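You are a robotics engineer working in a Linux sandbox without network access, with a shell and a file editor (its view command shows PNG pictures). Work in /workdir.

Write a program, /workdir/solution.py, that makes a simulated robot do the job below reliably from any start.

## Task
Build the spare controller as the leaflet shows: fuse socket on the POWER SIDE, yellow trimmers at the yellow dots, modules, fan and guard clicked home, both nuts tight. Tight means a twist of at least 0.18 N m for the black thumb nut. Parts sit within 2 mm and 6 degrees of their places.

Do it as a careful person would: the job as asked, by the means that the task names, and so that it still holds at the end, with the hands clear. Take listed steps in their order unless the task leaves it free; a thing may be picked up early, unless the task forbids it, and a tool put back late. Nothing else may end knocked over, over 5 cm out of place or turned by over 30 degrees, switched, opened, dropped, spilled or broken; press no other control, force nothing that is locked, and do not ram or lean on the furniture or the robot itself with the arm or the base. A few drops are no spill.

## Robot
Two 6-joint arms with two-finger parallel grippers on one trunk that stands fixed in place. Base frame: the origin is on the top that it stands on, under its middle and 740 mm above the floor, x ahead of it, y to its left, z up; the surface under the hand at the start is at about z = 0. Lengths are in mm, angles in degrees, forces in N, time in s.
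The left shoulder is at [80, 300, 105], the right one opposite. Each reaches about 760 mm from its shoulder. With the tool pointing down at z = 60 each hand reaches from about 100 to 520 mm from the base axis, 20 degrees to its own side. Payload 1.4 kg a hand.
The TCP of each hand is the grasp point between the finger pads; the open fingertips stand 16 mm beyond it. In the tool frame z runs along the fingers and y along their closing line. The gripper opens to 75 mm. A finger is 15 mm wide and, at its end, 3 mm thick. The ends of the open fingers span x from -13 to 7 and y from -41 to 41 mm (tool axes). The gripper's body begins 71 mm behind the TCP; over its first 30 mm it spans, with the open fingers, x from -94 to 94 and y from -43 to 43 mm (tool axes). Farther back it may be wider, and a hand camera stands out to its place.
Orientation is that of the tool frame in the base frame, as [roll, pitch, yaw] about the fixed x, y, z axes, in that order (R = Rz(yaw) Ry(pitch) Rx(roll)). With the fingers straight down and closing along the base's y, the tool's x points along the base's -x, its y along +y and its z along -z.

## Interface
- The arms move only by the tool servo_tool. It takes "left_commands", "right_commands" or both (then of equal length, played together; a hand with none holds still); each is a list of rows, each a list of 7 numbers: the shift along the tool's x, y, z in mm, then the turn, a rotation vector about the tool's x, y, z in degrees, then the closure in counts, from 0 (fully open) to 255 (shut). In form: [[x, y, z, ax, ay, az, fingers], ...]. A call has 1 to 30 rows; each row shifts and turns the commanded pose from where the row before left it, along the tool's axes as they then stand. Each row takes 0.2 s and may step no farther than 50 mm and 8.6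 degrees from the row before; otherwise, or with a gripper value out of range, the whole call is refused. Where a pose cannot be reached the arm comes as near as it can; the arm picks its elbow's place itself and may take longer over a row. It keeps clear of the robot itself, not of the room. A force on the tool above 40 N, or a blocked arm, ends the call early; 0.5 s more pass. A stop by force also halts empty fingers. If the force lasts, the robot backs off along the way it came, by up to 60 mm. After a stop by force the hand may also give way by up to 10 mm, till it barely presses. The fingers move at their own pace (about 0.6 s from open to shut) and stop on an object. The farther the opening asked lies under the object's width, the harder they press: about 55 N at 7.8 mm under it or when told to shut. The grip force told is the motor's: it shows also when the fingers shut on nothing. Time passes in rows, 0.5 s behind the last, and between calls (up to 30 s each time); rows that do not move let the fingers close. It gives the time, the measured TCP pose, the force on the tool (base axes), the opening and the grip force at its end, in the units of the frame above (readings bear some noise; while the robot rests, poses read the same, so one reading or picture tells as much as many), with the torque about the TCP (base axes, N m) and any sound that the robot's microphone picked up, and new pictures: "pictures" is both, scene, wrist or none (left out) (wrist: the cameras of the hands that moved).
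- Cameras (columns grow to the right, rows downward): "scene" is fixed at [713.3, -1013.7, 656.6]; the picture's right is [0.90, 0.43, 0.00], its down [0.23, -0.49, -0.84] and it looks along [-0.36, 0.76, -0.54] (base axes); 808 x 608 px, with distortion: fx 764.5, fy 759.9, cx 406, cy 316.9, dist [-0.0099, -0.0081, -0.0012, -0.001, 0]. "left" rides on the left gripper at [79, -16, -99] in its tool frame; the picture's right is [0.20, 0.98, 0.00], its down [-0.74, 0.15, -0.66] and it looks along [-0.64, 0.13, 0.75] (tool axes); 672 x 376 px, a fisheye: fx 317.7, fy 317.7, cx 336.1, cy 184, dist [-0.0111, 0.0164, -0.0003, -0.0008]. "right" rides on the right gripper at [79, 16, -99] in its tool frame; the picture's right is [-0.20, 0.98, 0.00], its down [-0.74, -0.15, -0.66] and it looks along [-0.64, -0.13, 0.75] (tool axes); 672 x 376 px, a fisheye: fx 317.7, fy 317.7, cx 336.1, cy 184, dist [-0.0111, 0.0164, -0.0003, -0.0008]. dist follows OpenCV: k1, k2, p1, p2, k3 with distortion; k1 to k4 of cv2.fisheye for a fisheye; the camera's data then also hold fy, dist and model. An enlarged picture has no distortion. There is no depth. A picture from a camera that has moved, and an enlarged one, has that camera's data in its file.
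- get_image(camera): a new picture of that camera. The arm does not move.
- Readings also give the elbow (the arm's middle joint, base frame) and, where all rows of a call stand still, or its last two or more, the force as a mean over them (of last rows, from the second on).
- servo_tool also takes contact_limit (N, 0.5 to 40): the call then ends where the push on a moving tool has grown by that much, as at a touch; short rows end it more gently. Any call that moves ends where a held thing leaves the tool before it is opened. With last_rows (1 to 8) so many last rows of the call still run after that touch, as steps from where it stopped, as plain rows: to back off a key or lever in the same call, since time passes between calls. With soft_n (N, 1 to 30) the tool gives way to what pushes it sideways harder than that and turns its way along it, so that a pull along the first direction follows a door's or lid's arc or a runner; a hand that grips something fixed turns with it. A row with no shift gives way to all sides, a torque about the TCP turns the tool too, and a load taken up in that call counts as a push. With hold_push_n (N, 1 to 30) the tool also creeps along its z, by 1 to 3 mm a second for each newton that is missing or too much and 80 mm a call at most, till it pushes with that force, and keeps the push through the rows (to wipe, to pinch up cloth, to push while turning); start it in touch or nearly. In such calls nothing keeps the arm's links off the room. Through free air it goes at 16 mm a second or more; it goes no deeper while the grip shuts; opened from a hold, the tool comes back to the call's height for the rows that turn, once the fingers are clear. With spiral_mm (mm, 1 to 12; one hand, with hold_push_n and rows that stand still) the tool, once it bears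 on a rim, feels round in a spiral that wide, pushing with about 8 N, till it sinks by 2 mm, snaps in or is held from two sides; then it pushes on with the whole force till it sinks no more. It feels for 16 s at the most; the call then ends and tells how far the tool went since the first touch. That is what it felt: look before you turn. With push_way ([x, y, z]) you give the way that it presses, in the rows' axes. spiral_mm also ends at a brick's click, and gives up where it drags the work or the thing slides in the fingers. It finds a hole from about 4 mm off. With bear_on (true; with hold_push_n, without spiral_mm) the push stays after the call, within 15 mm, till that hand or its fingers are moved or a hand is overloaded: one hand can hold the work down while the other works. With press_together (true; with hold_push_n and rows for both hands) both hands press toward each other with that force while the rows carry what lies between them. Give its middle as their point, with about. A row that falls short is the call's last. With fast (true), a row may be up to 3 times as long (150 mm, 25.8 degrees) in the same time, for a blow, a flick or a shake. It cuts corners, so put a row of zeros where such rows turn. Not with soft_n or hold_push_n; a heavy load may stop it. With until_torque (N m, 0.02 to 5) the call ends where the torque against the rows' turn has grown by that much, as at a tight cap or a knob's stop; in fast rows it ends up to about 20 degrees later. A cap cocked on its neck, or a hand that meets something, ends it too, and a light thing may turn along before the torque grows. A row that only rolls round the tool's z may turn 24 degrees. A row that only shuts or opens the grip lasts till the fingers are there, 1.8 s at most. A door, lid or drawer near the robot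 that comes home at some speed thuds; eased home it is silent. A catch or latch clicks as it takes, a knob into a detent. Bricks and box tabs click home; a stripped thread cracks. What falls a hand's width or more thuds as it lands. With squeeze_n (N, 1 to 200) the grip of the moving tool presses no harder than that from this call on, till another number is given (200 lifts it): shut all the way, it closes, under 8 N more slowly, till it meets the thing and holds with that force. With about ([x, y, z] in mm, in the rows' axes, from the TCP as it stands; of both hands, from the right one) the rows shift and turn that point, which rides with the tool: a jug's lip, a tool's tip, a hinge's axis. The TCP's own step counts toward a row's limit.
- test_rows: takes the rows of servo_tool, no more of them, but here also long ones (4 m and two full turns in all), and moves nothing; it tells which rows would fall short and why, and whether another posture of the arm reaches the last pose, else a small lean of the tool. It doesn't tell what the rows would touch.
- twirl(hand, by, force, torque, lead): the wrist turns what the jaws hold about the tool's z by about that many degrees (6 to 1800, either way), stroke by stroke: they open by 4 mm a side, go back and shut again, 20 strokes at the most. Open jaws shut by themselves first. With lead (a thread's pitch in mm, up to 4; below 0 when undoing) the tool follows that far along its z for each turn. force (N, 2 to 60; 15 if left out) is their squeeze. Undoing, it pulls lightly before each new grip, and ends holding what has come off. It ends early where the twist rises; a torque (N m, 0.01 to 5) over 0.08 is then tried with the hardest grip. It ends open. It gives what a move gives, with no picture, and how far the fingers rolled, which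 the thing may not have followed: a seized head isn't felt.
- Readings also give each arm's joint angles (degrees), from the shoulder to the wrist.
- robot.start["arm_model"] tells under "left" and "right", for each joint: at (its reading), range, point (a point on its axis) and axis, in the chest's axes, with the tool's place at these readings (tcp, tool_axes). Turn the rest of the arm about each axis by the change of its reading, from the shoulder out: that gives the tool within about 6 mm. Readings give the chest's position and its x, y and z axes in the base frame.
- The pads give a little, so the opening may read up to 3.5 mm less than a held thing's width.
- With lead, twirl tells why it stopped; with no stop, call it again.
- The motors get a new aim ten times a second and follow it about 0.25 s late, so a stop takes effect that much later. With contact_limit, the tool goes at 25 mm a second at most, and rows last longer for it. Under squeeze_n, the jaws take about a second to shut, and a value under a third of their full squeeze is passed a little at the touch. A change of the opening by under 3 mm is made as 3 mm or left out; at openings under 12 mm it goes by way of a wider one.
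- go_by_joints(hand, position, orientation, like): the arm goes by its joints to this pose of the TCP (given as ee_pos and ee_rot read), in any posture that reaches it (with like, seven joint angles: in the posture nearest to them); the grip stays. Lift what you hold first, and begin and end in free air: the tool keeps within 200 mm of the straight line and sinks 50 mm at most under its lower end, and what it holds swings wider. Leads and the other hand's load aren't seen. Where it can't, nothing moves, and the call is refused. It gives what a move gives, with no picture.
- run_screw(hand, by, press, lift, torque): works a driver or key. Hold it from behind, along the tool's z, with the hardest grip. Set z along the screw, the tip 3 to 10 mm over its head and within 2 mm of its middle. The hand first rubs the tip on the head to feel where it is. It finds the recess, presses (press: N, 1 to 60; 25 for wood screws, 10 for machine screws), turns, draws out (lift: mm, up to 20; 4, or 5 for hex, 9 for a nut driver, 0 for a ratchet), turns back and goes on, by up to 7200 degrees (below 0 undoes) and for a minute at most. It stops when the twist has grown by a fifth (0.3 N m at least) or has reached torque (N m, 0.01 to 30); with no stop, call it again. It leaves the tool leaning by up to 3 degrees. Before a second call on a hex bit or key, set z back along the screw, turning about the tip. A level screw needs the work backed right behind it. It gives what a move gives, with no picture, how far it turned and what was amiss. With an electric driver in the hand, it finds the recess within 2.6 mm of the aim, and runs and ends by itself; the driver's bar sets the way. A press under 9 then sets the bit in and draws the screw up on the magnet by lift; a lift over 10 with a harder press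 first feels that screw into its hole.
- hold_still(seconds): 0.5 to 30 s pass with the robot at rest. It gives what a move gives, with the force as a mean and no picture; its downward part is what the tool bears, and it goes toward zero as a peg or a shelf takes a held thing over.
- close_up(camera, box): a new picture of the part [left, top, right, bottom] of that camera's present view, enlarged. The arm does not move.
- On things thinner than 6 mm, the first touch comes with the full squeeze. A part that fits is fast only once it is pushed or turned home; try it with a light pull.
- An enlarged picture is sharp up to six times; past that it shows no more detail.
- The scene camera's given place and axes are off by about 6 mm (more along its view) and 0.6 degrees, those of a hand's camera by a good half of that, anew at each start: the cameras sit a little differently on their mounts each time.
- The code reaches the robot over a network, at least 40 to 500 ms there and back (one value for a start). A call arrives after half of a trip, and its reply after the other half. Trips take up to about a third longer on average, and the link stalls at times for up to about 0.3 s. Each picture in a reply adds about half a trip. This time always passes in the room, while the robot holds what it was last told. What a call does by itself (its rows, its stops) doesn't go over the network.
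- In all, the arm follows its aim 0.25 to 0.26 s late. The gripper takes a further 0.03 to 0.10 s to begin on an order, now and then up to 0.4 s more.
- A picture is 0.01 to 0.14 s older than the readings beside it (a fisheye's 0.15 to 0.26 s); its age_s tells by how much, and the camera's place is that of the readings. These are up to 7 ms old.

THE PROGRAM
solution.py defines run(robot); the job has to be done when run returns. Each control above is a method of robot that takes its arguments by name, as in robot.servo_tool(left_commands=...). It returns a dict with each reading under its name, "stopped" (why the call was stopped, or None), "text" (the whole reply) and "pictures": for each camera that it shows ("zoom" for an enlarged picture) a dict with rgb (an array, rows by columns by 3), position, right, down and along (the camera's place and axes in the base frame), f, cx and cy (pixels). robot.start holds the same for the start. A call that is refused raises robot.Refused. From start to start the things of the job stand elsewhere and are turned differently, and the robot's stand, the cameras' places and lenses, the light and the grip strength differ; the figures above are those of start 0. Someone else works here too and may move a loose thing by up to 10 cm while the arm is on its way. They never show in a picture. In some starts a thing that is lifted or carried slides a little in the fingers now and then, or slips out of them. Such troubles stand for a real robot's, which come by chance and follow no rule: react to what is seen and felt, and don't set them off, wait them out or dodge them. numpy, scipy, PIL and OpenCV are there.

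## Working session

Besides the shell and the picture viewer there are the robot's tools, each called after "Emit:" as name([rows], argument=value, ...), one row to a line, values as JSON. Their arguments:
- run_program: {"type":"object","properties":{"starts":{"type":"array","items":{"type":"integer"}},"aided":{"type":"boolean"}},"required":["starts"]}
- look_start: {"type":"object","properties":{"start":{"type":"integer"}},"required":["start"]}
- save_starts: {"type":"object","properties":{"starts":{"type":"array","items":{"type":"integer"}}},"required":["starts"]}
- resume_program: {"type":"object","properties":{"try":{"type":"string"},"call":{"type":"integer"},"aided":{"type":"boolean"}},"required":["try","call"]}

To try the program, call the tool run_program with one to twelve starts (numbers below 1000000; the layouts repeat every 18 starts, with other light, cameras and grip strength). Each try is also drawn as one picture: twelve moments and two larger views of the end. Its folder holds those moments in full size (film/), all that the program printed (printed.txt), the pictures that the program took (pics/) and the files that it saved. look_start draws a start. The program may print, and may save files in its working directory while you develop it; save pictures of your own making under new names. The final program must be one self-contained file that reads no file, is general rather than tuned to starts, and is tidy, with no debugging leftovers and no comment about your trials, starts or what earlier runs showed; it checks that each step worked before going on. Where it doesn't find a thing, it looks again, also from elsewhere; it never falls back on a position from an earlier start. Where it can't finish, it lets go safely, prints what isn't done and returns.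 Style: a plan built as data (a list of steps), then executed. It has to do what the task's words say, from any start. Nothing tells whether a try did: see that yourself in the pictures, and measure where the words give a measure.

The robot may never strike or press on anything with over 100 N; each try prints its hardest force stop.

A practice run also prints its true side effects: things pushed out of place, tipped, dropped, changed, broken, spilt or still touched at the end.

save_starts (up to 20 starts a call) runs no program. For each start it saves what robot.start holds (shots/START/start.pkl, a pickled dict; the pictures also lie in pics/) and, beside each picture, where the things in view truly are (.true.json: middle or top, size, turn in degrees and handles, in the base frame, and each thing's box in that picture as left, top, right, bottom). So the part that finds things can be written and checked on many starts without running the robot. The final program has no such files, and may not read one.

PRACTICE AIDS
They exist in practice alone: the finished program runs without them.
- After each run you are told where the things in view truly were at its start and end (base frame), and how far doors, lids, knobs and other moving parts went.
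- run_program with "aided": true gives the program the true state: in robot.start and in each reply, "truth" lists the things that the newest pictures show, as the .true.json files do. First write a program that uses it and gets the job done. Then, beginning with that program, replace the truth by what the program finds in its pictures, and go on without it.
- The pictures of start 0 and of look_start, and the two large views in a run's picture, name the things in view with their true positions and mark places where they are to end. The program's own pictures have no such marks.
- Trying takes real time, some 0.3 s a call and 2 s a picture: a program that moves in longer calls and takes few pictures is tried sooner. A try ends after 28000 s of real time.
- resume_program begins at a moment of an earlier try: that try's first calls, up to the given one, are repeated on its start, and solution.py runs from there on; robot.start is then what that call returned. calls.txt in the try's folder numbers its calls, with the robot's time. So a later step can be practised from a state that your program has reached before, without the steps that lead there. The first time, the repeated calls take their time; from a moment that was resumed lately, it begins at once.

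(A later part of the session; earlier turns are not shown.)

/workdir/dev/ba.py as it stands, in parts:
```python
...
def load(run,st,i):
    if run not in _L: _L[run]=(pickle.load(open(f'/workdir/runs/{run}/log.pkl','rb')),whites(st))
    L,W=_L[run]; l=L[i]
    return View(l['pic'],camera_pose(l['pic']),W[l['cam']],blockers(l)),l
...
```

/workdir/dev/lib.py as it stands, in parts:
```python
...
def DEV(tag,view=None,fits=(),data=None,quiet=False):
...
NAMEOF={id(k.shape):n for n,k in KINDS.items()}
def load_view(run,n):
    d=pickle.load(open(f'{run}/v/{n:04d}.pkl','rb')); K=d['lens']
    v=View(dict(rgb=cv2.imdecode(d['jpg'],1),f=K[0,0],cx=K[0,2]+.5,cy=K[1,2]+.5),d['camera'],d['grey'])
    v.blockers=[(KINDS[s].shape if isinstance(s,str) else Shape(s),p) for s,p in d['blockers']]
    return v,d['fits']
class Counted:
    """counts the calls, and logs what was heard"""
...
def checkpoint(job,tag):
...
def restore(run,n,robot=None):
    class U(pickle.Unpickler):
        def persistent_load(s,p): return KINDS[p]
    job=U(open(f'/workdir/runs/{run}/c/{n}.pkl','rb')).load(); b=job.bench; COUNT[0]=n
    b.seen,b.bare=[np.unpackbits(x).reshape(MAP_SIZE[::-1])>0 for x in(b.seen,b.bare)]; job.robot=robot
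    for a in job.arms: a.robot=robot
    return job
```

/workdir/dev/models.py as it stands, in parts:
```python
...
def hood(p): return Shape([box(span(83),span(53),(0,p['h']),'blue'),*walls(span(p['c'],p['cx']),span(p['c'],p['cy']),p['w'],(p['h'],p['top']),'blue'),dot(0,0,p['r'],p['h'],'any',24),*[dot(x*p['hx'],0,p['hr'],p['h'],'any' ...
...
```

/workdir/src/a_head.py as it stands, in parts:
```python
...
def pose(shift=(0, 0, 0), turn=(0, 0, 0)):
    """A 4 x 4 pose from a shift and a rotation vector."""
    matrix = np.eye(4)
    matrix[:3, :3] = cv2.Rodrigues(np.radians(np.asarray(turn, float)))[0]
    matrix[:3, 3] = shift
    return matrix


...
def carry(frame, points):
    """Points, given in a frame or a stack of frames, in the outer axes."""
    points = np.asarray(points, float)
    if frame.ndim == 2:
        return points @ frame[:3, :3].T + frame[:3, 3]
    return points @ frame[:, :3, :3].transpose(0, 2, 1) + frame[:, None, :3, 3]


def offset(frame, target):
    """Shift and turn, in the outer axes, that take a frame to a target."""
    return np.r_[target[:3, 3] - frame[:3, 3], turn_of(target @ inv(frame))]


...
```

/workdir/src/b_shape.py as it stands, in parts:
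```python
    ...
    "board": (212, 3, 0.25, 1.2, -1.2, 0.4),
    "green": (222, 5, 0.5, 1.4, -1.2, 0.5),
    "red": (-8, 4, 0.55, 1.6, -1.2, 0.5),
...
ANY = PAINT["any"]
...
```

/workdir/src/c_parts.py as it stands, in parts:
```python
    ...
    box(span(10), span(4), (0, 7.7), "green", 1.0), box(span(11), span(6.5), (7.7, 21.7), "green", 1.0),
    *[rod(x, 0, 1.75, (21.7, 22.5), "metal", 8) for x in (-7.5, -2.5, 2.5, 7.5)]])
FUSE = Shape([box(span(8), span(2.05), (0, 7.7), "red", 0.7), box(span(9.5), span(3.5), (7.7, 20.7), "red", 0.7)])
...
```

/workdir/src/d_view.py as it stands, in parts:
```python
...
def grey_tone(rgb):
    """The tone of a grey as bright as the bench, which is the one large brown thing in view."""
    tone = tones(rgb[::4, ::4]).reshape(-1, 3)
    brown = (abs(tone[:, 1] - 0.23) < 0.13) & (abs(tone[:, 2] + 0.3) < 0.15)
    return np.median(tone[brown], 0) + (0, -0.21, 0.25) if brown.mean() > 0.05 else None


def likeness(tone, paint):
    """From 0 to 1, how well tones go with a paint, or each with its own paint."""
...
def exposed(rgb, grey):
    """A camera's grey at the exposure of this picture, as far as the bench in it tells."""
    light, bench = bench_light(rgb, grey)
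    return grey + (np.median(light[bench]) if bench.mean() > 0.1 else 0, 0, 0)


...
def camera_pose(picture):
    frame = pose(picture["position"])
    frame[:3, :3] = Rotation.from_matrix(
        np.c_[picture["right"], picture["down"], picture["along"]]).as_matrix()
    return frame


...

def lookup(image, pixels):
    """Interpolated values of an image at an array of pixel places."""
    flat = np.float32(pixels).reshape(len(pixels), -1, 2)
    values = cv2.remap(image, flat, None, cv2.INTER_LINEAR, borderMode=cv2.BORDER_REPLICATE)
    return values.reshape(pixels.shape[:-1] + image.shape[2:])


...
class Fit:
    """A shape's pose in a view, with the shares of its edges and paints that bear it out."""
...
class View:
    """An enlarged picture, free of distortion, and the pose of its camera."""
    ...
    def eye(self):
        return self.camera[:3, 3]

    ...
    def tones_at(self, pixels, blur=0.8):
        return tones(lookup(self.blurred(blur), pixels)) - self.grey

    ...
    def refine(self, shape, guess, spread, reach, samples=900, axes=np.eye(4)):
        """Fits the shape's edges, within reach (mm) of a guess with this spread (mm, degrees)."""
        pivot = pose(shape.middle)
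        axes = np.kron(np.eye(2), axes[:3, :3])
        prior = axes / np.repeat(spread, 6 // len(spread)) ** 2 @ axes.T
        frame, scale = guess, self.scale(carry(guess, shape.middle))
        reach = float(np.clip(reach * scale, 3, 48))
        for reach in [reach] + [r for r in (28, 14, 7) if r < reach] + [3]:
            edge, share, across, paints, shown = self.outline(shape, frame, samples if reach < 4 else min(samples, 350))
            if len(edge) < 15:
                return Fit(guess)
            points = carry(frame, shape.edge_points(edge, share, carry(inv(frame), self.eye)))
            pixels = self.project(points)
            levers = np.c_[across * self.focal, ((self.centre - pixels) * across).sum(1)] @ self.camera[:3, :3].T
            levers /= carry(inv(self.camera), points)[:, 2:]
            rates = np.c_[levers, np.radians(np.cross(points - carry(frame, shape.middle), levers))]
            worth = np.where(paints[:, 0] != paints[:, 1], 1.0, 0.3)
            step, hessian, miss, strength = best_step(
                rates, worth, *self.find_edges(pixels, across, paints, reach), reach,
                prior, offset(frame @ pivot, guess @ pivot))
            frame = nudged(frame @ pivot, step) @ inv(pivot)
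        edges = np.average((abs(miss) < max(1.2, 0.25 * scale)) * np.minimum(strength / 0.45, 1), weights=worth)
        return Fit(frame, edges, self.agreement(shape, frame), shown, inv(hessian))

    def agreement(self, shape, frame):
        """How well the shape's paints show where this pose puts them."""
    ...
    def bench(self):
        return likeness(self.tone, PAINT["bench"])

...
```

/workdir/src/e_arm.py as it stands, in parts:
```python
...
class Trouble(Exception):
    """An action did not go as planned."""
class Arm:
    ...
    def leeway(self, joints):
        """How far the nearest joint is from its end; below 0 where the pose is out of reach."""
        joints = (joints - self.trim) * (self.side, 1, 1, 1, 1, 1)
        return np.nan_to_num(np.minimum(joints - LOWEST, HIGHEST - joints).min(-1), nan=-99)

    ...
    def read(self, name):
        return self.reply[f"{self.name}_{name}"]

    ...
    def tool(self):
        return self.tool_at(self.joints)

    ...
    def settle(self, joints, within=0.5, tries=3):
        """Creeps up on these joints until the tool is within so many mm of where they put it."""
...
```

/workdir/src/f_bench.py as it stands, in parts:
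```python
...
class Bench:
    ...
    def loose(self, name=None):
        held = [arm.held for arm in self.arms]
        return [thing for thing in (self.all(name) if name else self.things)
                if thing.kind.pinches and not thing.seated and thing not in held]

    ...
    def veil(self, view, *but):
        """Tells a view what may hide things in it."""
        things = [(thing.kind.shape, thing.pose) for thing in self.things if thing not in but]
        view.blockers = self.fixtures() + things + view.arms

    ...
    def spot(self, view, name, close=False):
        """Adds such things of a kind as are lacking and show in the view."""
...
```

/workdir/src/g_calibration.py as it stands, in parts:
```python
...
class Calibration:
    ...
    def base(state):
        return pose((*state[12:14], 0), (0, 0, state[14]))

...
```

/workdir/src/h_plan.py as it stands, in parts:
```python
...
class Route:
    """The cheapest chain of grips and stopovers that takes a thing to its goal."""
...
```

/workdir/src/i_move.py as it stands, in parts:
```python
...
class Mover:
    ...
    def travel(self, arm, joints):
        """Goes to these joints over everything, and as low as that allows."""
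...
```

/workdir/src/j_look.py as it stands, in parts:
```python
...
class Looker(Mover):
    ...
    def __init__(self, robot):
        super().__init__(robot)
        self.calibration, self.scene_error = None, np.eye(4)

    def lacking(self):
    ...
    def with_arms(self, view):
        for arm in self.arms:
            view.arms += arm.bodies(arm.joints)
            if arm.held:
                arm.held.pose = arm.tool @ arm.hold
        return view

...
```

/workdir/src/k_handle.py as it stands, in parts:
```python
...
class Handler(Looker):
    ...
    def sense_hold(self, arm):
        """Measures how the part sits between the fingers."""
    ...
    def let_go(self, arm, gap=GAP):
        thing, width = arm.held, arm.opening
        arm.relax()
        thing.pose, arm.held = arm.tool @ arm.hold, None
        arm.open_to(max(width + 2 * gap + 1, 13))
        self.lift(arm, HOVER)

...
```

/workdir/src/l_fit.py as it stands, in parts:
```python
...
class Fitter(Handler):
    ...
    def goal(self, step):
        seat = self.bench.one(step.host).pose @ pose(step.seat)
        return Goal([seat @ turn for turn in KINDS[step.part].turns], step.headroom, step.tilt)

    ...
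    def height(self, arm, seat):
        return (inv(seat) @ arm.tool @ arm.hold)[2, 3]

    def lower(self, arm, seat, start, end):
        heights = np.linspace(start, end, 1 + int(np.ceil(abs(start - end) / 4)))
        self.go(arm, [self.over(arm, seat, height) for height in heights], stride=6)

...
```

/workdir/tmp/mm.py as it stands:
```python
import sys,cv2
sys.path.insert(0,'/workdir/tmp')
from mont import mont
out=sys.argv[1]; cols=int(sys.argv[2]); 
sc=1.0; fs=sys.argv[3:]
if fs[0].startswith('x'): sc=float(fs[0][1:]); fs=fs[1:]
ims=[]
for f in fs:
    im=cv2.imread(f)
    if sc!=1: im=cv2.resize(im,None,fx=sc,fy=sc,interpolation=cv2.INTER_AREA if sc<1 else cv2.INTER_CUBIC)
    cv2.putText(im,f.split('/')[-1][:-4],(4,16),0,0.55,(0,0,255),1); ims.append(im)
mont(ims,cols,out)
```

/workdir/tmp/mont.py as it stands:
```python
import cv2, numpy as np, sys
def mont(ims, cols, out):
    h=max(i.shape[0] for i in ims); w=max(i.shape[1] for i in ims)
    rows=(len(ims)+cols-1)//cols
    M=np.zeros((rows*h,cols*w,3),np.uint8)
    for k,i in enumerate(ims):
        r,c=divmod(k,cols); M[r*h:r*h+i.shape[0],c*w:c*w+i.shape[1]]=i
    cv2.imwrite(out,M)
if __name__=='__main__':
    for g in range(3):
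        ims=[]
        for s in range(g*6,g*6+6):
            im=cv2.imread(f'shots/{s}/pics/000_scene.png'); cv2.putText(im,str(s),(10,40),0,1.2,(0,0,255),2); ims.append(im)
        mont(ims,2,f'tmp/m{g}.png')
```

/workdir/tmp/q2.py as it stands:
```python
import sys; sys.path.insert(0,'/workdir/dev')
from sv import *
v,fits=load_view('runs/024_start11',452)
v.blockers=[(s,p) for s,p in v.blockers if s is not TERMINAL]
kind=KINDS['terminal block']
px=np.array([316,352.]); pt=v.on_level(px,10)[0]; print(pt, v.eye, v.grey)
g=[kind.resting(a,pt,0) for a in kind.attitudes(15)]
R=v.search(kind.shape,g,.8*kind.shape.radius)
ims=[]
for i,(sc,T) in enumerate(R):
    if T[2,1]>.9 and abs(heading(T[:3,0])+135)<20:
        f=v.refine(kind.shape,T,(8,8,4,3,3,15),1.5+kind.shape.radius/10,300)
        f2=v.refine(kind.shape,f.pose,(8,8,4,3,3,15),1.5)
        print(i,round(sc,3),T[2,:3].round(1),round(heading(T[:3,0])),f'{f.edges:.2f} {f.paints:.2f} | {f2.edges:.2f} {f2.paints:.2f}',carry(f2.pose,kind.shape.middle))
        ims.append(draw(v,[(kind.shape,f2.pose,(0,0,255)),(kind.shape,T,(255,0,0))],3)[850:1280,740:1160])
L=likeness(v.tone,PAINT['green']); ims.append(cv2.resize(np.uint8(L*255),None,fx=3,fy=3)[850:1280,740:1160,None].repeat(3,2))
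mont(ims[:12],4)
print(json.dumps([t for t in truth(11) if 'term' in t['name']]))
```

```bash
cd /workdir; python3 - <<'E'
import re
def sub(f,a,b):
    s=open(f).read(); assert s.count(a)==1,(f,a,s.count(a)); open(f,'w').write(s.replace(a,b))
sub('src/b_shape.py','"green": (222, 5, 0.5, 1.4, -1.2, 0.5)','"green": (226, 9, 0.45, 1.4, -1.2, 0.5)')
sub('src/c_parts.py','(21.7, 22.5), "metal", 8)','(21.7, 22.2), "any", 8)')
sub('src/d_view.py','''        edges = np.average((abs(miss) < max(1.2, 0.25 * scale)) * np.minimum(strength / 0.45, 1), weights=worth)
        return Fit(frame, edges, self.agreement(shape, frame), shown, inv(hessian))
''','''        beyond = pixels + max(3, 1.2 * scale) * across * np.where(paints[:, :1] == ANY, -1, 1)
        spill = likeness(self.tones_at(beyond), paints.min(1)) * ((paints == ANY).sum(1) == 1)
        edges = (abs(miss) < max(1.2, 0.25 * scale)) * np.minimum(strength / 0.45, 1) * (1 - 0.8 * spill)
        return Fit(frame, np.average(edges, weights=worth), self.agreement(shape, frame), shown, inv(hessian))
''')
E
cat > tmp/sub.py <<'E'
def sub(f,a,b):
    f='/workdir/src/'+f; s=open(f).read(); assert s.count(a)==1,(f,a,s.count(a)); open(f,'w').write(s.replace(a,b))
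E
python3 tmp/q2.py | cut -c1-200
cat > tmp/q4.py <<'E'
import sys; sys.path.insert(0,'/workdir/dev')
from sv import *
job=restore('024_start11',445)
v,fits=load_view('runs/024_start11',452)
v.arms=[(s,p) for s,p in v.blockers if id(s) not in NAMEOF]
b=job.bench; b.things.remove(b.one('terminal block'))
b.spot(v,'terminal block',True)
t=b.one('terminal block'); print(t.pose)
for st in PLAN[7:]:
    x=b.loose(st.part)[0]; g=job.goal(st); r=Route(b,x,g,job.random); print(st.title,r.cost,r.worth.min())
    x.pose=g.poses[0]; x.seated=True; x.error=1
E
python3 tmp/q4.py
```

```text
[464.52 -44.03  10.  ] [403.86  -7.84 216.46] [ 4.86 -0.01 -0.01]
0 0.665 [0. 1. 0.] -135 0.76 0.95 | 0.77 0.96 [467.07 -45.57   3.71]
5 0.604 [0. 1. 0.] -120 0.75 0.95 | 0.77 0.96 [467.08 -45.57   3.71]
25 0.561 [0. 1. 0.] -150 0.75 0.95 | 0.78 0.95 [467.05 -45.56   3.79]
[{"name": "terminal block", "centre": [475.0, -39.0, 7.0], "size": [22.0, 13.0, 22.0], "yaw": -132.0, "tilt": 90, "foot_top_z": [0.0, 13.0], "box": [591, 123, 618, 156]}]
[[ -0.67  -0.    -0.75 475.27]
 [ -0.75   0.     0.67 -52.94]
 [ -0.     1.    -0.     6.54]
 [  0.     0.     0.     1.  ]]
terminal block 2.6546934686745702 1.1243542811187106
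fuse 2.8151111902850476 1.150916716208833
hood 1.0976023648308926 1.4318496476972093
fan 1.125815435707435 1.2127015799348957
guard 1.1260203918580327 1.2844878285743775
nut 1 1.175634633296015 1.090632609117226
nut 2 1.015956006899392 1.1074992801438963
```

```bash
cd /workdir; cat > solution.py <<'E'
import sys; sys.path.insert(0,'/workdir/dev')
from lib import *
def run(robot):
    job=restore('024_start11',445,Counted(robot))
    for step in PLAN[7:12]: job.fit(step)
E
```

```text
(no output)
```

Emit:
resume_program(try="024_start11", call=445)

```text
start 11: the program crashed; ended at 942 s after 134 calls; force stops 0; side effects: wc lid is still touched; picture: runs/025_start11/film.png
truly, at the start (base frame, mm): circuit board middle [138.0, 111.0, 10.0], turned 88.0 degrees; blue hood middle [385.0, 349.0, 23.0], turned -83.0 degrees; motor driver middle [463.0, -218.0, 8.0], turned -82.0 degrees; motor driver middle [234.0, -72.0, 8.0], turned 163.0 degrees; motor driver middle [149.0, -6.0, 8.0], turned -174.0 degrees; motor driver middle [460.0, -285.0, 8.0], turned 175.0 degrees; motor driver middle [103.0, -56.0, 8.0], turned -154.0 degrees; red fuse middle [361.0, -64.0, 4.0], turned 137.0 degrees; terminal block middle [475.0, -39.0, 7.0], turned -132.0 degrees; radio module middle [155.0, -110.0, 8.0], turned 161.0 degrees; black fan middle [436.0, -109.0, 10.0], turned 170.0 degrees; white fan guard middle [382.0, -337.0, 5.0], turned 111.0 degrees; black thumb nut middle [418.0, 102.0, 8.0], turned -90.0 degrees; black thumb nut middle [451.0, 23.0, 8.0], turned 155.0 degrees; t-shaped letter middle [345.0, -455.0, 9.0], turned 175.0 degrees; l-shaped letter middle [260.0, -455.0, 9.0], turned 80.0 degrees
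truly, at the end (base frame, mm): circuit board middle [294.0, 50.0, 20.0], turned -90.0 degrees; blue hood middle [291.0, 48.0, 100.0], turned -90.0 degrees; motor driver middle [321.0, 102.0, 24.0], turned -90.0 degrees; motor driver middle [321.0, 76.0, 24.0], turned -89.0 degrees; motor driver middle [322.0, -2.0, 24.0], turned -90.0 degrees; motor driver middle [321.0, 50.0, 24.0], turned -90.0 degrees; red fuse middle [261.0, 96.0, 23.0], turned 91.0 degrees; terminal block middle [259.0, 49.0, 23.0], turned -90.0 degrees; radio module middle [263.0, 3.0, 22.0], turned -90.0 degrees; black fan middle [436.0, -109.0, 10.0], turned 170.0 degrees; white fan guard middle [382.0, -337.0, 5.0], turned 111.0 degrees; black thumb nut middle [418.0, 102.0, 8.0], turned -90.0 degrees; black thumb nut middle [451.0, 23.0, 8.0], turned 155.0 degrees; leaflet middle [614.0, 50.0, 133.0], turned -90.0 degrees
Traceback (most recent call last):
  File "solution.py", line 5, in run
    for step in PLAN[7:12]: job.fit(step)
                            ~~~~~~~^^^^^^
  File "solution_src", line 1843, in fit
  File "solution_src", line 1734, in enter
  File "solution_src", line 1727, in look_again
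  File "solution_src", line 1582, in sight
lib.Trouble: the base is not where it was
```

```bash
cd /workdir; grep -v -E ' lag |spot ' runs/025_start11/log.txt | cut -c1-190; ls runs/025_start11/v | grep jpg | tail -8
```

```text
452 survey  [470.9 -43.1  11.7]
452 route terminal block right  [  2.7   4.   22.   48.1 467.  -45.6   6.5]
455 sight terminal block 0.83x0.92/1.00 [-0.46 -0.34 -1.94 -0.47  0.74 -0.22]
460 at grip  [-0.2  0.1 -1.3 -0.1  0.1  0.1 47.9 -0.7]
462 shut  [20.8 22.  -0.7 -0.6 -1.1 -0.1  0.3  0.1]
464 hold terminal block 0.94x0.82/0.86 [ 1.4  0.2 -0.3 -0.6  1.1 -0.4 20.8]
464 set down  [ 156.6 -194.4    0.2   -3.    37.8    1.5    1. ]
467    >  servo_tool stopped in row 9 (right hand): the force on the tool changed by as much as was asked; the commanded pose now lies on the row's line, as far along as the tool got STOPPED
467 touch  [ 8.    0.09  0.16  4.61 -0.11 -0.17 -0.21  0.6  -0.3  -0.3 ]
473 survey  [ 156.7 -194.9   11.3]
473 route terminal block right  [   1.     4.    22.     0.   157.5 -192.6   11.1]
476 sight terminal block 0.86x0.92/1.00 [ 0.05  0.88 -0.01 -0.74  0.24 -0.35]
480 at grip  [ 0.25 -0.87 -0.25  0.1   0.01 -0.04  0.89  0.01]
481 shut  [21.  22.   0.5 -1.  -0.3  0.1  0.  -0.1]
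483 hold terminal block 0.92x0.92/0.83 [-0.8  0.2  1.4 -0.5  0.1 -0.2 21. ]
483 CHECKPOINT terminal block held  [wall 430 cpu 11] 
486 hold terminal block 0.76x0.96/0.86 [ 1.   0.  -0.7  0.2  0.8  0.2 21. ]
487 sight board 0.90x0.81/0.39 [-0.6  -2.86 -0.65  0.3   0.41  0.41]
487 line up  [-3.7 -0.9 32.7  0.   0.  -0.3]
489 hold terminal block 0.85x0.95/0.84 [-0.5 -0.4  0.4 -0.4 -0.7 -0.2 21. ]
490 sight board 0.88x0.77/0.41 [-0.8  -3.44 -1.19  0.27  0.25  0.39]
490 line up  [-1.52  0.76 12.32  0.61  0.5   0.43]
494 before  [-1.    0.85  9.44  0.11  0.13  0.01]
495 enter  [-0.55 -0.21  1.66 -0.08  0.14  0.01 -0.4   0.6   2.5 ]
496 pushed  [-1.84 -2.01 -0.17 -0.24  1.14 -0.03 18.    1.    0.5  14.3 ]
497    >  servo_tool heard: snap
497 pushed  [-2.  -1.9 -2.4 -0.   1.7 -0.  24.   1.4 -1.5 21.8]
501 sight terminal block 0.66x0.99/0.89 [ 1.11 -0.15  3.18 -1.45 -0.55 -0.06]
502 sight board 0.87x0.75/0.48 [-1.32 -2.23 -0.22  0.22  0.18  0.43]
502 CHECK terminal block  [-0.6  -0.37  2.81  0.37  0.53 -0.14]
502 CHECKPOINT terminal block done  [wall 458 cpu 13] 
505 survey  [356.6 -67.2   3.8]
505 route fuse left  [  2.5   4.   19.   48.  353.5 -69.4   3.5]
512 sight fuse 0.98x0.87/1.00 [ 0.01  2.78  0.18  0.2  -0.26  0.42]
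514 at grip  [ 0.2 -0.  -1.1  0.2  0.2 -0.1 47.8 -0.7]
516 shut  [17.6  19.    1.3  -0.53 -0.45  0.01 -0.03  0.  ]
518 hold fuse 0.98x0.83/0.80 [-1.76  0.2  -0.14  0.16 -0.56 -0.   17.6 ]
518 set down  [211.3 159.9   0.1  -4.   38.5   1.5   1. ]
521 touch  [ 8.    0.89  0.72  0.75  0.59 -0.53 -0.36 -0.6  -0.7   3.4 ]
527 survey  [213.  161.2  10.5]
527 route fuse left  [  1.    4.    7.    0.1 213.1 161.5  10.4]
530 sight fuse 0.83x0.88/1.00 [-0.9  -1.33  0.91  1.08 -0.32  0.2 ]
533 at grip  [ 0.57  0.22 -0.36 -0.01  0.22  0.03  1.3   0.  ]
534 shut  [ 6.1   7.    0.76  0.21 -0.17 -0.16  0.2  -0.07]
536 hold fuse 0.92x0.75/0.53 [-1.69 -0.16  3.34  0.72  2.24 -0.18  6.1 ]
536 CHECKPOINT fuse held  [wall 506 cpu 23] 
539 hold fuse 0.95x0.80/0.54 [ 0.63 -0.24 -0.6  -0.07 -0.77  0.64  6.1 ]
540 sight board 0.87x0.72/0.31 [-1.15 -0.49  0.65  0.08  0.15  0.25]
540 line up  [ 1.8 -2.4 29.  -0.2  0.9 -0.9]
542 hold fuse 0.90x0.83/0.63 [ 0.17 -0.19  0.15 -0.09 -0.03  0.98  6.1 ]
543 sight board 0.89x0.75/0.27 [-1.58 -0.99  0.    0.1   0.    0.27]
543 line up  [ 2.03 -0.06 12.64 -0.02  0.3  -1.01]
545 before  [-0.22 -0.2   9.18 -0.02  0.06 -0.01]
546 enter  [ 0.99  0.92  4.63  0.19 -0.34  0.08  0.5   0.3   4.  ]
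548 hold fuse 0.90x0.79/0.53 [-0.18  0.36  0.22 -0.18 -0.56  0.1   6.1 ]
549 sight board 0.80x0.70/0.23 [-1.85  0.26  0.98  0.06  1.04  0.36]
549 line up  [-0.01  0.35  5.27 -0.94  0.18 -0.01]
553 before  [-0.03 -0.36  8.54 -0.33  0.11 -0.11]
554 enter  [-0.32 -0.15  2.66 -0.13  0.12 -0.12  0.2  -1.2   3.6 ]
555    >  servo_tool heard: snap
555 pushed  [-0.26 -0.35 -3.56 -0.34  0.41 -0.11 18.    0.5  -2.7  15.9 ]
559 sight fuse 0.98x0.86/0.90 [-0.14  0.26  1.45 -0.12  0.42  1.27]
560 sight board 0.93x0.72/0.29 [-1.21  0.31  0.78  0.08 -0.06  0.29]
560 CHECK fuse  [-0.18  0.46 -0.21  1.08  0.56  1.23]
560 CHECKPOINT fuse done  [wall 543 cpu 26] 
563 survey  [379.7 348.3  22.2]
563 route hood left  [  1.1   4.   56.6   5.5 381.3 350.6  23.4]
566 sight hood 0.87x0.86/0.78 [-2.36 -1.96 -1.8  -0.07  0.38 -0.08]
571 at grip  [ 0.11  0.37 -1.5   0.15 -0.13 -0.11  5.62 -0.1 ]
573 shut  [56.1 56.6  0.  -0.  -0.7 -0.  -0.2 -0. ]
575 hold hood 0.89x0.82/0.73 [-1.2 -0.5  0.2 -0.  -0.   0.2 56.1]
575 CHECKPOINT hood held  [wall 559 cpu 29] 
578 hold hood 0.92x0.81/0.72 [-0.2 -0.1  0.  -0.   0.1  0.1 56.1]
579 sight base 0.00x0.00/0.00 [0. 0. 0. 0. 0. 0.]
0549_sight_board.jpg
0559_sight_fuse.jpg
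0560_sight_board.jpg
0563_survey.jpg
0566_sight_hood.jpg
0575_hold_hood.jpg
0578_hold_hood.jpg
0579_sight_base.jpg
```

```bash
cd /workdir; python3 tmp/mm.py tmp/a.png 2 x0.8 runs/025_start11/v/0566_sight_hood.jpg runs/025_start11/v/0578_hold_hood.jpg runs/025_start11/v/0579_sight_base.jpg runs/025_start11/v/0559_sight_fuse.jpg
```

```text
(no output)
```

View /workdir/tmp/a.png

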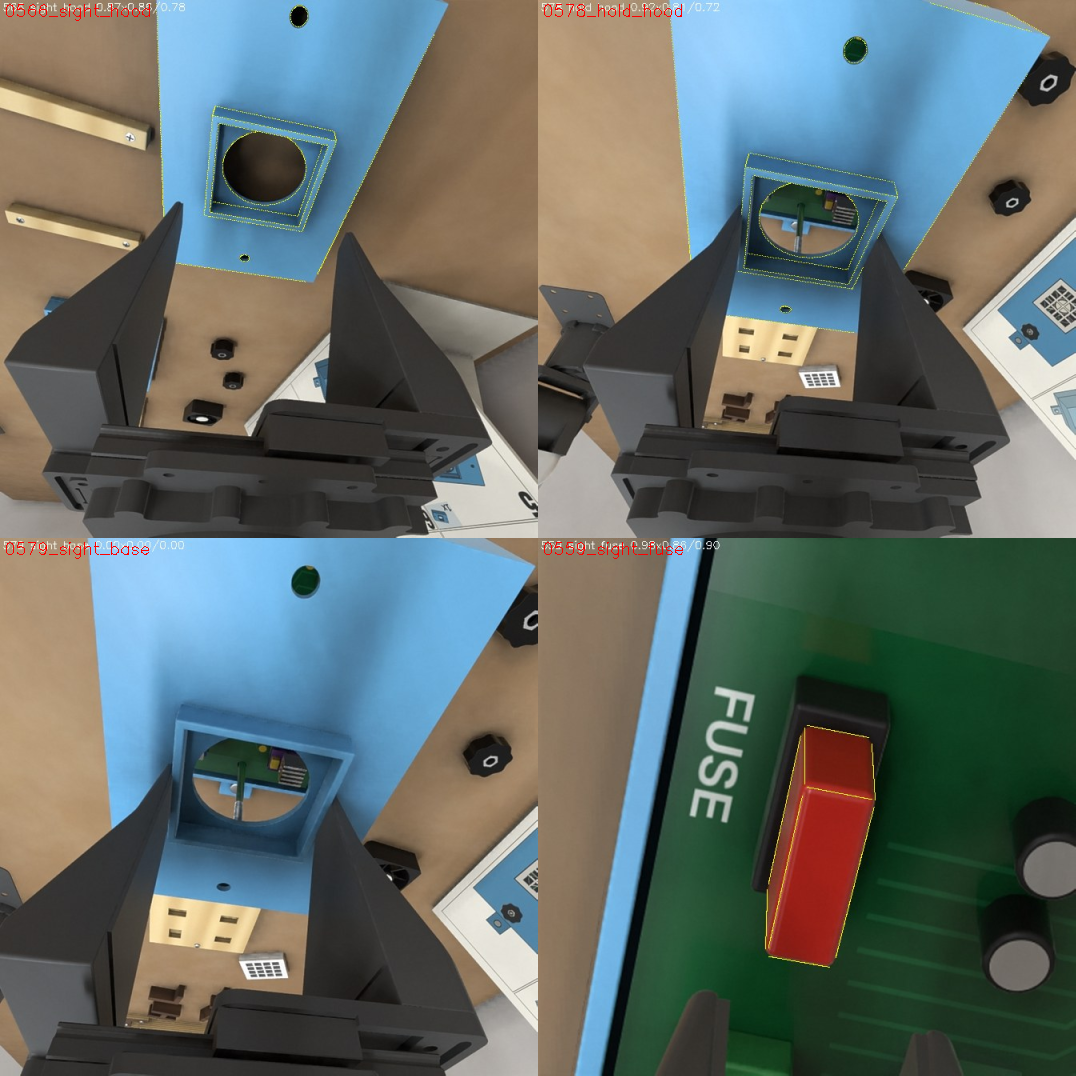

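```bash
cd /workdir; python3 - <<'E'
import sys; sys.path.insert(0,'tmp')
from sub import sub
sub('d_view.py','''def lookup(image, pixels):''','''def scene_detail(robot, point, radius):
    """An enlarged picture from the scene camera of what lies within a radius of a point."""
    scene = robot.start["pictures"]["scene"]
    seen, size = carry(inv(camera_pose(scene)), point), np.array(scene["rgb"].shape[1::-1])
    half = int(scene["f"] * radius / seen[2])
    middle = np.clip((scene["cx"], scene["cy"]) + scene["f"] * seen[:2] / seen[2], half, size - half).astype(int)
    part = robot.close_up(camera="scene", box=np.r_[middle - half, middle + half].tolist())["pictures"]["zoom"]
    return View(part, camera_pose(part), exposed(part["rgb"], grey_tone(scene["rgb"])))


def lookup(image, pixels):''')
s=open('src/j_look.py').read()
s+='''
    def watch(self, thing, host):
        """The pose of a thing in the frame of its host, as the scene camera sees the two."""
        view = self.with_arms(scene_detail(self.robot, host.middle, host.kind.shape.radius + 15))
        view.camera = self.scene_error @ view.camera
        self.bench.veil(view, host)
        under = view.refine(host.kind.shape, host.pose, (3, 0.7), 3)
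        self.bench.veil(view, thing, host)
        over = view.refine(thing.kind.shape, under.pose @ inv(host.pose) @ thing.pose, (2, 0.7), 4)
        DEV("watch " + thing.kind.name, view, [(thing.kind.shape, over), (host.kind.shape, under)], np.r_[offset(host.pose, under.pose), offset(inv(host.pose) @ thing.pose, inv(under.pose) @ over.pose)])
        if min(under.score, over.score) < 0.7 * GOOD_FIT:
            raise Trouble(f"the {thing.kind.name} is not to be made out over the {host.kind.name}")
        return inv(under.pose) @ over.pose
'''
open('src/j_look.py','w').write(s)
E
cat > solution.py <<'E'
import sys; sys.path.insert(0,'/workdir/dev')
from lib import *
def run(robot):
    job=restore('025_start11',575,Counted(robot))
    step=PLAN[9]; arm=job.arms[0]; base=job.bench.one('base'); hood=arm.held
    seat=min(job.goal(step).poses,key=lambda p:-arm.leeway(job.over(arm,p,30)))
    inner=inv(base.pose)@seat
    job.travel(arm,job.over(arm,seat,62))
    def look(tag):
        rel=job.watch(hood,base); DEV('REL '+tag,data=np.r_[offset(np.eye(4),inv(inner)@rel),arm.read('ft_force')])
        return arm.tool@arm.hold@inv(rel)@inner
    job.sense_hold(arm); seat=look('62')
    job.lower(arm,seat,62,30); seat=look('30')
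    for dx,dy in((4,0),(0,2),(1.6,0),(0,0)):
        s=seat@pose((dx,dy,0))
        job.lower(arm,s,30,25); arm.settle(job.over(arm,s,25),.7)
        for h in (12,2,-6):
            job.lower(arm,s,job.height(arm,seat),h); DEV(f'at {dx} {dy} {h}',data=np.r_[offset(np.eye(4),inv(seat)@arm.tool@arm.hold),arm.read('ft_force')])
            if job.height(arm,seat)>h+4: break
        look('contact')
        if dx or dy: job.lower(arm,s,job.height(arm,seat),28)
    job.let_go(arm); job.watch(hood,base)
    hood.pose,hood.seated,hood.error=base.pose@inner,True,1.
    checkpoint(job,'hood done')
    job.fit(PLAN[10]); job.fit(PLAN[11])
E
```

```text
(no output)
```

Emit:
resume_program(try="025_start11", call=575)

```text
start 11: the program crashed; ended at 942 s after 3 calls; force stops 0; side effects: wc lid is still touched; picture: runs/026_start11/film.png
truly, at the start (base frame, mm): circuit board middle [138.0, 111.0, 10.0], turned 88.0 degrees; blue hood middle [385.0, 349.0, 23.0], turned -83.0 degrees; motor driver middle [463.0, -218.0, 8.0], turned -82.0 degrees; motor driver middle [234.0, -72.0, 8.0], turned 163.0 degrees; motor driver middle [149.0, -6.0, 8.0], turned -174.0 degrees; motor driver middle [460.0, -285.0, 8.0], turned 175.0 degrees; motor driver middle [103.0, -56.0, 8.0], turned -154.0 degrees; red fuse middle [361.0, -64.0, 4.0], turned 137.0 degrees; terminal block middle [475.0, -39.0, 7.0], turned -132.0 degrees; radio module middle [155.0, -110.0, 8.0], turned 161.0 degrees; black fan middle [436.0, -109.0, 10.0], turned 170.0 degrees; white fan guard middle [382.0, -337.0, 5.0], turned 111.0 degrees; black thumb nut middle [418.0, 102.0, 8.0], turned -90.0 degrees; black thumb nut middle [451.0, 23.0, 8.0], turned 155.0 degrees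; t-shaped letter middle [345.0, -455.0, 9.0], turned 175.0 degrees; l-shaped letter middle [260.0, -455.0, 9.0], turned 80.0 degrees
truly, at the end (base frame, mm): circuit board middle [294.0, 50.0, 20.0], turned -90.0 degrees; blue hood middle [291.0, 49.0, 101.0], turned -90.0 degrees; motor driver middle [322.0, 24.0, 24.0], turned -90.0 degrees; motor driver middle [321.0, 102.0, 24.0], turned -90.0 degrees; motor driver middle [321.0, 76.0, 24.0], turned -89.0 degrees; motor driver middle [322.0, -2.0, 24.0], turned -90.0 degrees; motor driver middle [321.0, 50.0, 24.0], turned -90.0 degrees; red fuse middle [261.0, 96.0, 23.0], turned 91.0 degrees; terminal block middle [259.0, 49.0, 23.0], turned -90.0 degrees; radio module middle [263.0, 3.0, 22.0], turned -90.0 degrees; black fan middle [436.0, -109.0, 10.0], turned 170.0 degrees; white fan guard middle [382.0, -337.0, 5.0], turned 111.0 degrees; black thumb nut middle [418.0, 102.0, 8.0], turned -90.0 degrees; black thumb nut middle [451.0, 23.0, 8.0], turned 155.0 degrees; leaflet middle [614.0, 50.0, 133.0], turned -90.0 degrees
Traceback (most recent call last):
  File "solution.py", line 12, in run
    job.sense_hold(arm); seat=look('62')
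                              ~~~~^^^^^^
  File "solution.py", line 10, in look
    rel=job.watch(hood,base); DEV('REL '+tag,data=np.r_[offset(np.eye(4),inv(inner)@rel),arm.read('ft_force')])
  File "solution_src", line 1597, in watch
  File "solution_src", line 446, in scene_detail
KeyError: 'scene'
```

```bash
cd /workdir; grep -v -E ' lag |spot ' runs/026_start11/log.txt | cut -c1-190; ls runs/026_start11/v | grep jpg | tail -22 | tr '\n' ' '
```

```text
578 hold hood 0.91x0.82/0.73 [ 0.1  0.   0.1 -0.1  0.1  0.1 56.1]
0578_hold_hood.jpg 
```

```bash
cd /workdir; python3 - <<'E'
import sys; sys.path.insert(0,'tmp')
from sub import sub
sub('d_view.py','''def scene_detail(robot, point, radius):
    """An enlarged picture from the scene camera of what lies within a radius of a point."""
    scene = robot.start["pictures"]["scene"]
''','''def scene_detail(robot, scene, point, radius):
    """An enlarged picture from the scene camera of what lies within a radius of a point."""
''')
sub('j_look.py','scene_detail(self.robot, host','scene_detail(self.robot, self.scene, host')
sub('j_look.py','''        self.calibration, self.scene_error = None, np.eye(4)
''','''        self.calibration = None
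        self.scene, self.scene_error = robot.start["pictures"]["scene"], np.eye(4)
''')
s=open('dev/lib.py').read()
s=s.replace("    for a in job.arms: a.robot=robot\n    return job","    for a in job.arms: a.robot=robot\n    if not hasattr(job,'scene'): job.scene=pickle.load(open('/workdir/shots/11/start.pkl','rb'))['pictures']['scene']\n    return job")
open('dev/lib.py','w').write(s)
E
```

```text
(no output)
```

Emit:
resume_program(try="025_start11", call=575)

```text
start 11: the program crashed; ended at 1093 s after 114 calls; force stops 0; side effects: wc guard is still touched; picture: runs/027_start11/film.png
truly, at the start (base frame, mm): circuit board middle [138.0, 111.0, 10.0], turned 88.0 degrees; blue hood middle [385.0, 349.0, 23.0], turned -83.0 degrees; motor driver middle [463.0, -218.0, 8.0], turned -82.0 degrees; motor driver middle [234.0, -72.0, 8.0], turned 163.0 degrees; motor driver middle [149.0, -6.0, 8.0], turned -174.0 degrees; motor driver middle [460.0, -285.0, 8.0], turned 175.0 degrees; motor driver middle [103.0, -56.0, 8.0], turned -154.0 degrees; red fuse middle [361.0, -64.0, 4.0], turned 137.0 degrees; terminal block middle [475.0, -39.0, 7.0], turned -132.0 degrees; radio module middle [155.0, -110.0, 8.0], turned 161.0 degrees; black fan middle [436.0, -109.0, 10.0], turned 170.0 degrees; white fan guard middle [382.0, -337.0, 5.0], turned 111.0 degrees; black thumb nut middle [418.0, 102.0, 8.0], turned -90.0 degrees; black thumb nut middle [451.0, 23.0, 8.0], turned 155.0 degrees; t-shaped letter middle [345.0, -455.0, 9.0], turned 175.0 degrees; l-shaped letter middle [260.0, -455.0, 9.0], turned 80.0 degrees
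truly, at the end (base frame, mm): circuit board middle [294.0, 50.0, 20.0], turned -90.0 degrees; blue hood middle [294.0, 50.0, 39.0], turned -90.0 degrees; black fan middle [294.0, 50.0, 61.0], turned -90.0 degrees; white fan guard middle [294.0, 50.0, 70.0], turned -90.0 degrees; black thumb nut middle [418.0, 102.0, 8.0], turned -90.0 degrees; black thumb nut middle [451.0, 23.0, 8.0], turned 155.0 degrees; leaflet middle [614.0, 50.0, 133.0], turned -90.0 degrees
Traceback (most recent call last):
  File "solution.py", line 25, in run
    job.fit(PLAN[10]); job.fit(PLAN[11])
                       ~~~~~~~^^^^^^^^^^
  File "solution_src", line 1867, in fit
  File "solution_src", line 1791, in click
lib.Trouble: the guard does not click home
```

```bash
cd /workdir; grep -v -E ' lag |spot ' runs/027_start11/log.txt | cut -c1-190; ls runs/027_start11/v | grep jpg | tail -32 | tr '\n' ' '
```

```text
578 hold hood 0.91x0.82/0.73 [-0.   0.   0.2 -0.1  0.1  0.1 56.1]
579 watch hood 0.73x1.00/0.43 0.85x0.94/0.44 [-0.33 -0.64  0.35 -0.12 -0.07  0.1  -1.41 -0.24  0.92 -0.65  0.15 -0.03]
579 REL 62  [-0.2  3.3 63.5  0.9 -0.2 -0.3  0.2 -0.3 -1. ]
581 watch hood 0.83x1.00/0.42 0.82x0.95/0.44 [-0.44 -0.61  0.67 -0.07 -0.06  0.1  -0.62 -0.51  0.85 -0.75  0.13 -0.07]
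581 REL 30  [-1.4  1.2 29.2  0.5 -0.1 -0.1  0.1  0.1 -0.2]
586 at 4 0 12  [ 3.32  0.21 19.64 -0.36  0.54 -0.06  0.    0.1   5.6 ]
587 watch hood 0.79x1.00/0.41 0.85x0.87/0.44 [-0.45 -0.59  0.65 -0.12 -0.05  0.1  -1.51  0.23  0.96 -0.65  0.3  -0.2 ]
587 REL contact  [ 4.19 -0.65 19.75 -0.46  0.37 -0.19  0.    0.1   5.6 ]
593 at 0 2 12  [-0.89  0.02 15.73 -0.47  0.42  0.15  0.2  -0.4  -1.  ]
594 at 0 2 2  [ 0.16  2.99  2.65  0.13 -0.18 -0.13  0.4  -0.1   0.6 ]
595 at 0 2 -6  [-0.8   3.42  1.24  0.03  0.12 -0.11  2.   -2.8   8.4 ]
596 watch hood 0.59x0.99/0.47 0.78x0.93/0.28 [-0.52  0.46  0.97  0.09 -0.15  0.17 -1.39 -2.71 -0.45 -0.11  0.07 -0.07]
596 REL contact  [-0.1   5.26 -0.08 -0.62  0.18 -0.11  2.   -2.8   8.4 ]
602 at 1.6 0 12  [ 1.45  0.35 14.19  0.03  0.24 -0.    1.3  -1.3   0.2 ]
603 at 1.6 0 2  [ 1.41  1.2   4.03  0.13 -0.06 -0.12  0.3  -0.1   3.2 ]
604 at 1.6 0 -6  [ 1.31  0.62  3.4   0.03  0.04 -0.11 -0.3  -1.4   9.  ]
605 watch hood 0.51x1.00/0.40 0.80x0.92/0.33 [-0.41  0.51  0.73 -0.02 -0.32  0.14 -0.37  1.22  0.99 -0.43  0.07 -0.02]
605 REL contact  [ 1.   -1.45  3.54 -0.29  0.1  -0.06 -0.3  -1.4   9.  ]
610 at 0 0 12  [ 0.29  1.91 14.82  0.03  0.02  0.09 -0.7  -0.4   0.1 ]
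611 at 0 0 2  [ 0.93  1.43  1.34  0.23 -0.17 -0.13  0.5  -0.3   0.7 ]
612 at 0 0 -6  [ 0.52  0.74  1.03  0.23 -0.06 -0.13 -0.1  -0.6   5.8 ]
613 watch hood 0.52x1.00/0.41 0.79x0.95/0.30 [-0.54  0.45  1.03  0.12 -0.13  0.18 -0.13  0.59  0.81 -0.27  0.02 -0.06]
613 REL contact  [-0.03 -0.73  0.99 -0.25  0.04 -0.12 -0.1  -0.6   5.8 ]
617 watch hood 0.60x0.98/0.55 0.79x0.94/0.33 [-0.56  0.45  1.06  0.04 -0.17  0.15 -0.04  0.44  1.36 -0.3   0.1  -0.05]
617 CHECKPOINT hood done  [wall 45 cpu 2] 
624 survey  [ 423.7 -115.     9.7]
624 route fan right  [   1.1    4.    50.     8.9  425.7 -114.5    9.6]
627 sight fan 0.89x0.88/1.00 [ 1.9  -1.45 -4.29 -0.33 -0.36  0.2 ]
632 at grip  [ 0.07  0.78 -3.25 -0.12  0.25  0.09  9.59 -0.17]
634 shut  [48.9 50.  -0.1  0.  -0.4 -0.1  0.   0. ]
636 hold fan 0.89x0.89/0.89 [ 0.2 -0.4 -0.   0.2 -0.1  0.  48.9]
636 CHECKPOINT fan held  [wall 68 cpu 5] 
639 hold fan 0.89x0.77/0.90 [ 0.2  0.5 -0.5 -0.   0.  -0.3 48.9]
640 sight hood 0.95x0.92/0.40 [ 0.19 -0.48 -0.37  0.43  0.33  0.04]
640 line up  [ 1.37 -0.18 18.46  1.25  0.05 -0.06]
642 hold fan 0.89x0.79/0.90 [ 0.2 -0.2  0.1 -0.1  0.   0.1 48.9]
643 sight hood 0.93x0.95/0.40 [ 1.01 -0.95 -0.32  0.46  0.29 -0.12]
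643 line up  [ 0.59 -0.72 11.02  0.41 -0.16  0.11]
647 before  [-0.11  0.05 11.02 -0.09 -0.03 -0.12]
648 enter  [-0.7  -0.71  7.69 -0.18  0.16 -0.05  0.7   1.2   0.3 ]
650 hold fan 0.88x0.83/0.90 [-0.3  0.3  0.3 -0.   0.  -0.1 48.9]
651 sight hood 0.96x0.94/0.39 [ 0.88 -0.93 -0.4   0.43  0.3  -0.08]
651 line up  [-0.23  0.08 14.2   0.08  0.07  0.05]
655 before  [ 0.16 -1.15 13.52 -0.23 -0.1  -0.12]
656 enter  [ 0.14  0.98  1.94  0.27 -0.13 -0.11  0.1   1.2  -0.5 ]
657 pushed  [ 0.15 -0.43 -0.79 -1.86  1.34 -0.12 18.   -0.4  -1.1  11.7 ]
658    >  servo_tool heard: snap
658 pushed  [ 1.5 -1.7 -4.  -3.4  1.4 -0.1 24.   1.1 -1.8 19.5]
662 sight fan 0.93x0.82/0.81 [-0.92 -0.03  1.58 -3.02  1.4   0.07]
663 sight hood 0.94x0.99/0.40 [-1.56  0.21 -0.56  0.41  0.23  0.22]
663 CHECK fan  [-0.37 -0.19  0.94 -0.57 -0.08 -0.34]
663 CHECKPOINT fan done  [wall 103 cpu 8] 
666 survey  [ 378.4 -342.3    4.8]
666 route guard right  [   1.1    4.    56.     9.   369.1 -343.9    4.8]
669 sight guard 0.83x1.00/1.00 [-0.98 -0.66 -4.23 -0.53  0.83  0.01]
671 at grip  [ 0.03 -1.01  0.01 -0.01  0.15  0.21  9.3  -0.16]
673 shut  [54.8 56.   0.7 -0.1  1.  -0.1 -0.5  0. ]
675 hold guard 0.78x0.99/0.96 [ 0.4 -0.3  0.  -0.3  0.2  0.2 54.8]
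675 CHECKPOINT guard held  [wall 118 cpu 11] 
678 hold guard 0.95x0.87/0.96 [-0.2  0.3 -0.3 -0.1 -0.  -0.  54.8]
679 sight hood 0.93x0.99/0.32 [-0.64 -0.47 -0.78  0.45  0.13  0.1 ]
679 line up  [-0.2 -1.2 22.6  0.5 -0.1 -0. ]
681 hold guard 0.98x0.82/0.96 [-0.1  0.1 -0.2  0.  -0.   0.1 54.8]
682 sight hood 0.95x0.99/0.37 [-0.82 -0.74  0.01  0.51  0.12  0.08]
682 line up  [ 0.87 -0.29  2.75  0.4   0.03 -0.02]
684 before  [-0.19  0.31  5.78 -0.    0.02  0.07]
685 enter  [-0.41  0.14 -2.73 -0.    0.02  0.07  1.2   1.4   0.9 ]
686 pushed  [ 0.29 -0.63 -6.27 -1.77  1.15  0.13 18.    0.4   0.2  13.2 ]
687 pushed  [ 0.7 -1.7 -8.8 -3.   2.   0.  24.  -1.  -1.7 19.8]
688 pushed  [ 1.  -2.1 -9.9 -4.2  2.7  0.  30.  -1.2 -4.  26.7]
689 pushed  [  2.1  -1.7 -14.4  -4.1   2.6   0.1  30.   -1.9  -4.4  28.1]
0578_hold_hood.jpg 0579_watch_hood.jpg 0581_watch_hood.jpg 0587_watch_hood.jpg 0596_watch_hood.jpg 0605_watch_hood.jpg 0613_watch_hood.jpg 0617_watch_hood.jpg 0624_survey.jpg 0627_sight_fan.jpg 0636_hold_fan.jpg 0639_hold_fan.jpg 0640_sight_hood.jpg 0642_hold_fan.jpg 0643_sight_hood.jpg 0650_hold_fan.jpg 0651_sight_hood.jpg 0662_sight_fan.jpg 0663_sight_hood.jpg 0666_survey.jpg 0669_sight_guard.jpg 0675_hold_guard.jpg 0678_hold_guard.jpg 0679_sight_hood.jpg 0681_hold_guard.jpg 0682_sight_hood.jpg 
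```

```bash
cd /workdir; ls runs/027_start11 runs/027_start11/film; grep -A3 -E '^--- (68[4-9])' runs/027_start11/replies.txt | cut -c1-200 | head -30;  python3 tmp/mm.py tmp/a.png 3 x0.7 runs/027_start11/v/{0587_watch_hood,0617_watch_hood,0662_sight_fan,0669_sight_guard,0681_hold_guard,0682_sight_hood}.jpg
```

```text
runs/027_start11:
c
calls.txt
film
film.png
log.txt
pics
printed.txt
replies.txt
solution.py
v

runs/027_start11/film:
00_938s.png
01_938s.png
02_989s.png
03_989s.png
04_989s.png
05_989s.png
06_1042s.png
07_1042s.png
08_1042s.png
09_1042s.png
10_1093s.png
11_1093s.png
--- 684 servo_tool {'right_commands': 2}
time_s: 1083.0
left_ee_pos: [-162.3, 518.7, 349.2]
left_ee_rot: [178.8, 41.0, -44.9]
--
--- 685 servo_tool {'right_commands': 3}
time_s: 1084.2
left_ee_pos: [-162.3, 518.7, 349.2]
left_ee_rot: [178.8, 41.0, -44.9]
--
--- 686 servo_tool {'right_commands': 8, 'hold_push_n': 18, 'push_way': [0.1535189833132074, 0.007388300601851296, 0.9881180773453623]}
time_s: 1086.3
left_ee_pos: [-162.3, 518.7, 349.2]
left_ee_rot: [178.8, 41.0, -44.9]
--
--- 687 servo_tool {'right_commands': 8, 'hold_push_n': 24, 'push_way': [0.18373238453550483, 0.027268955608586, 0.9825979925345429]}
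time_s: 1088.5
left_ee_pos: [-162.3, 518.7, 349.3]
left_ee_rot: [178.8, 41.0, -44.9]
--
--- 688 servo_tool {'right_commands': 8, 'hold_push_n': 30, 'push_way': [0.20545964985349416, 0.04170968938484973, 0.9777763722311448]}
time_s: 1090.7
left_ee_pos: [-162.3, 518.7, 349.3]
left_ee_rot: [178.8, 41.0, -44.9]
--
--- 689 servo_tool {'right_commands': 8, 'hold_push_n': 30, 'push_way': [0.22546412750415326, 0.054034669483149514, 0.9727518602925606]}
time_s: 1092.8
left_ee_pos: [-162.2, 518.7, 349.3]
left_ee_rot: [178.8, 41.0, -44.9]
```

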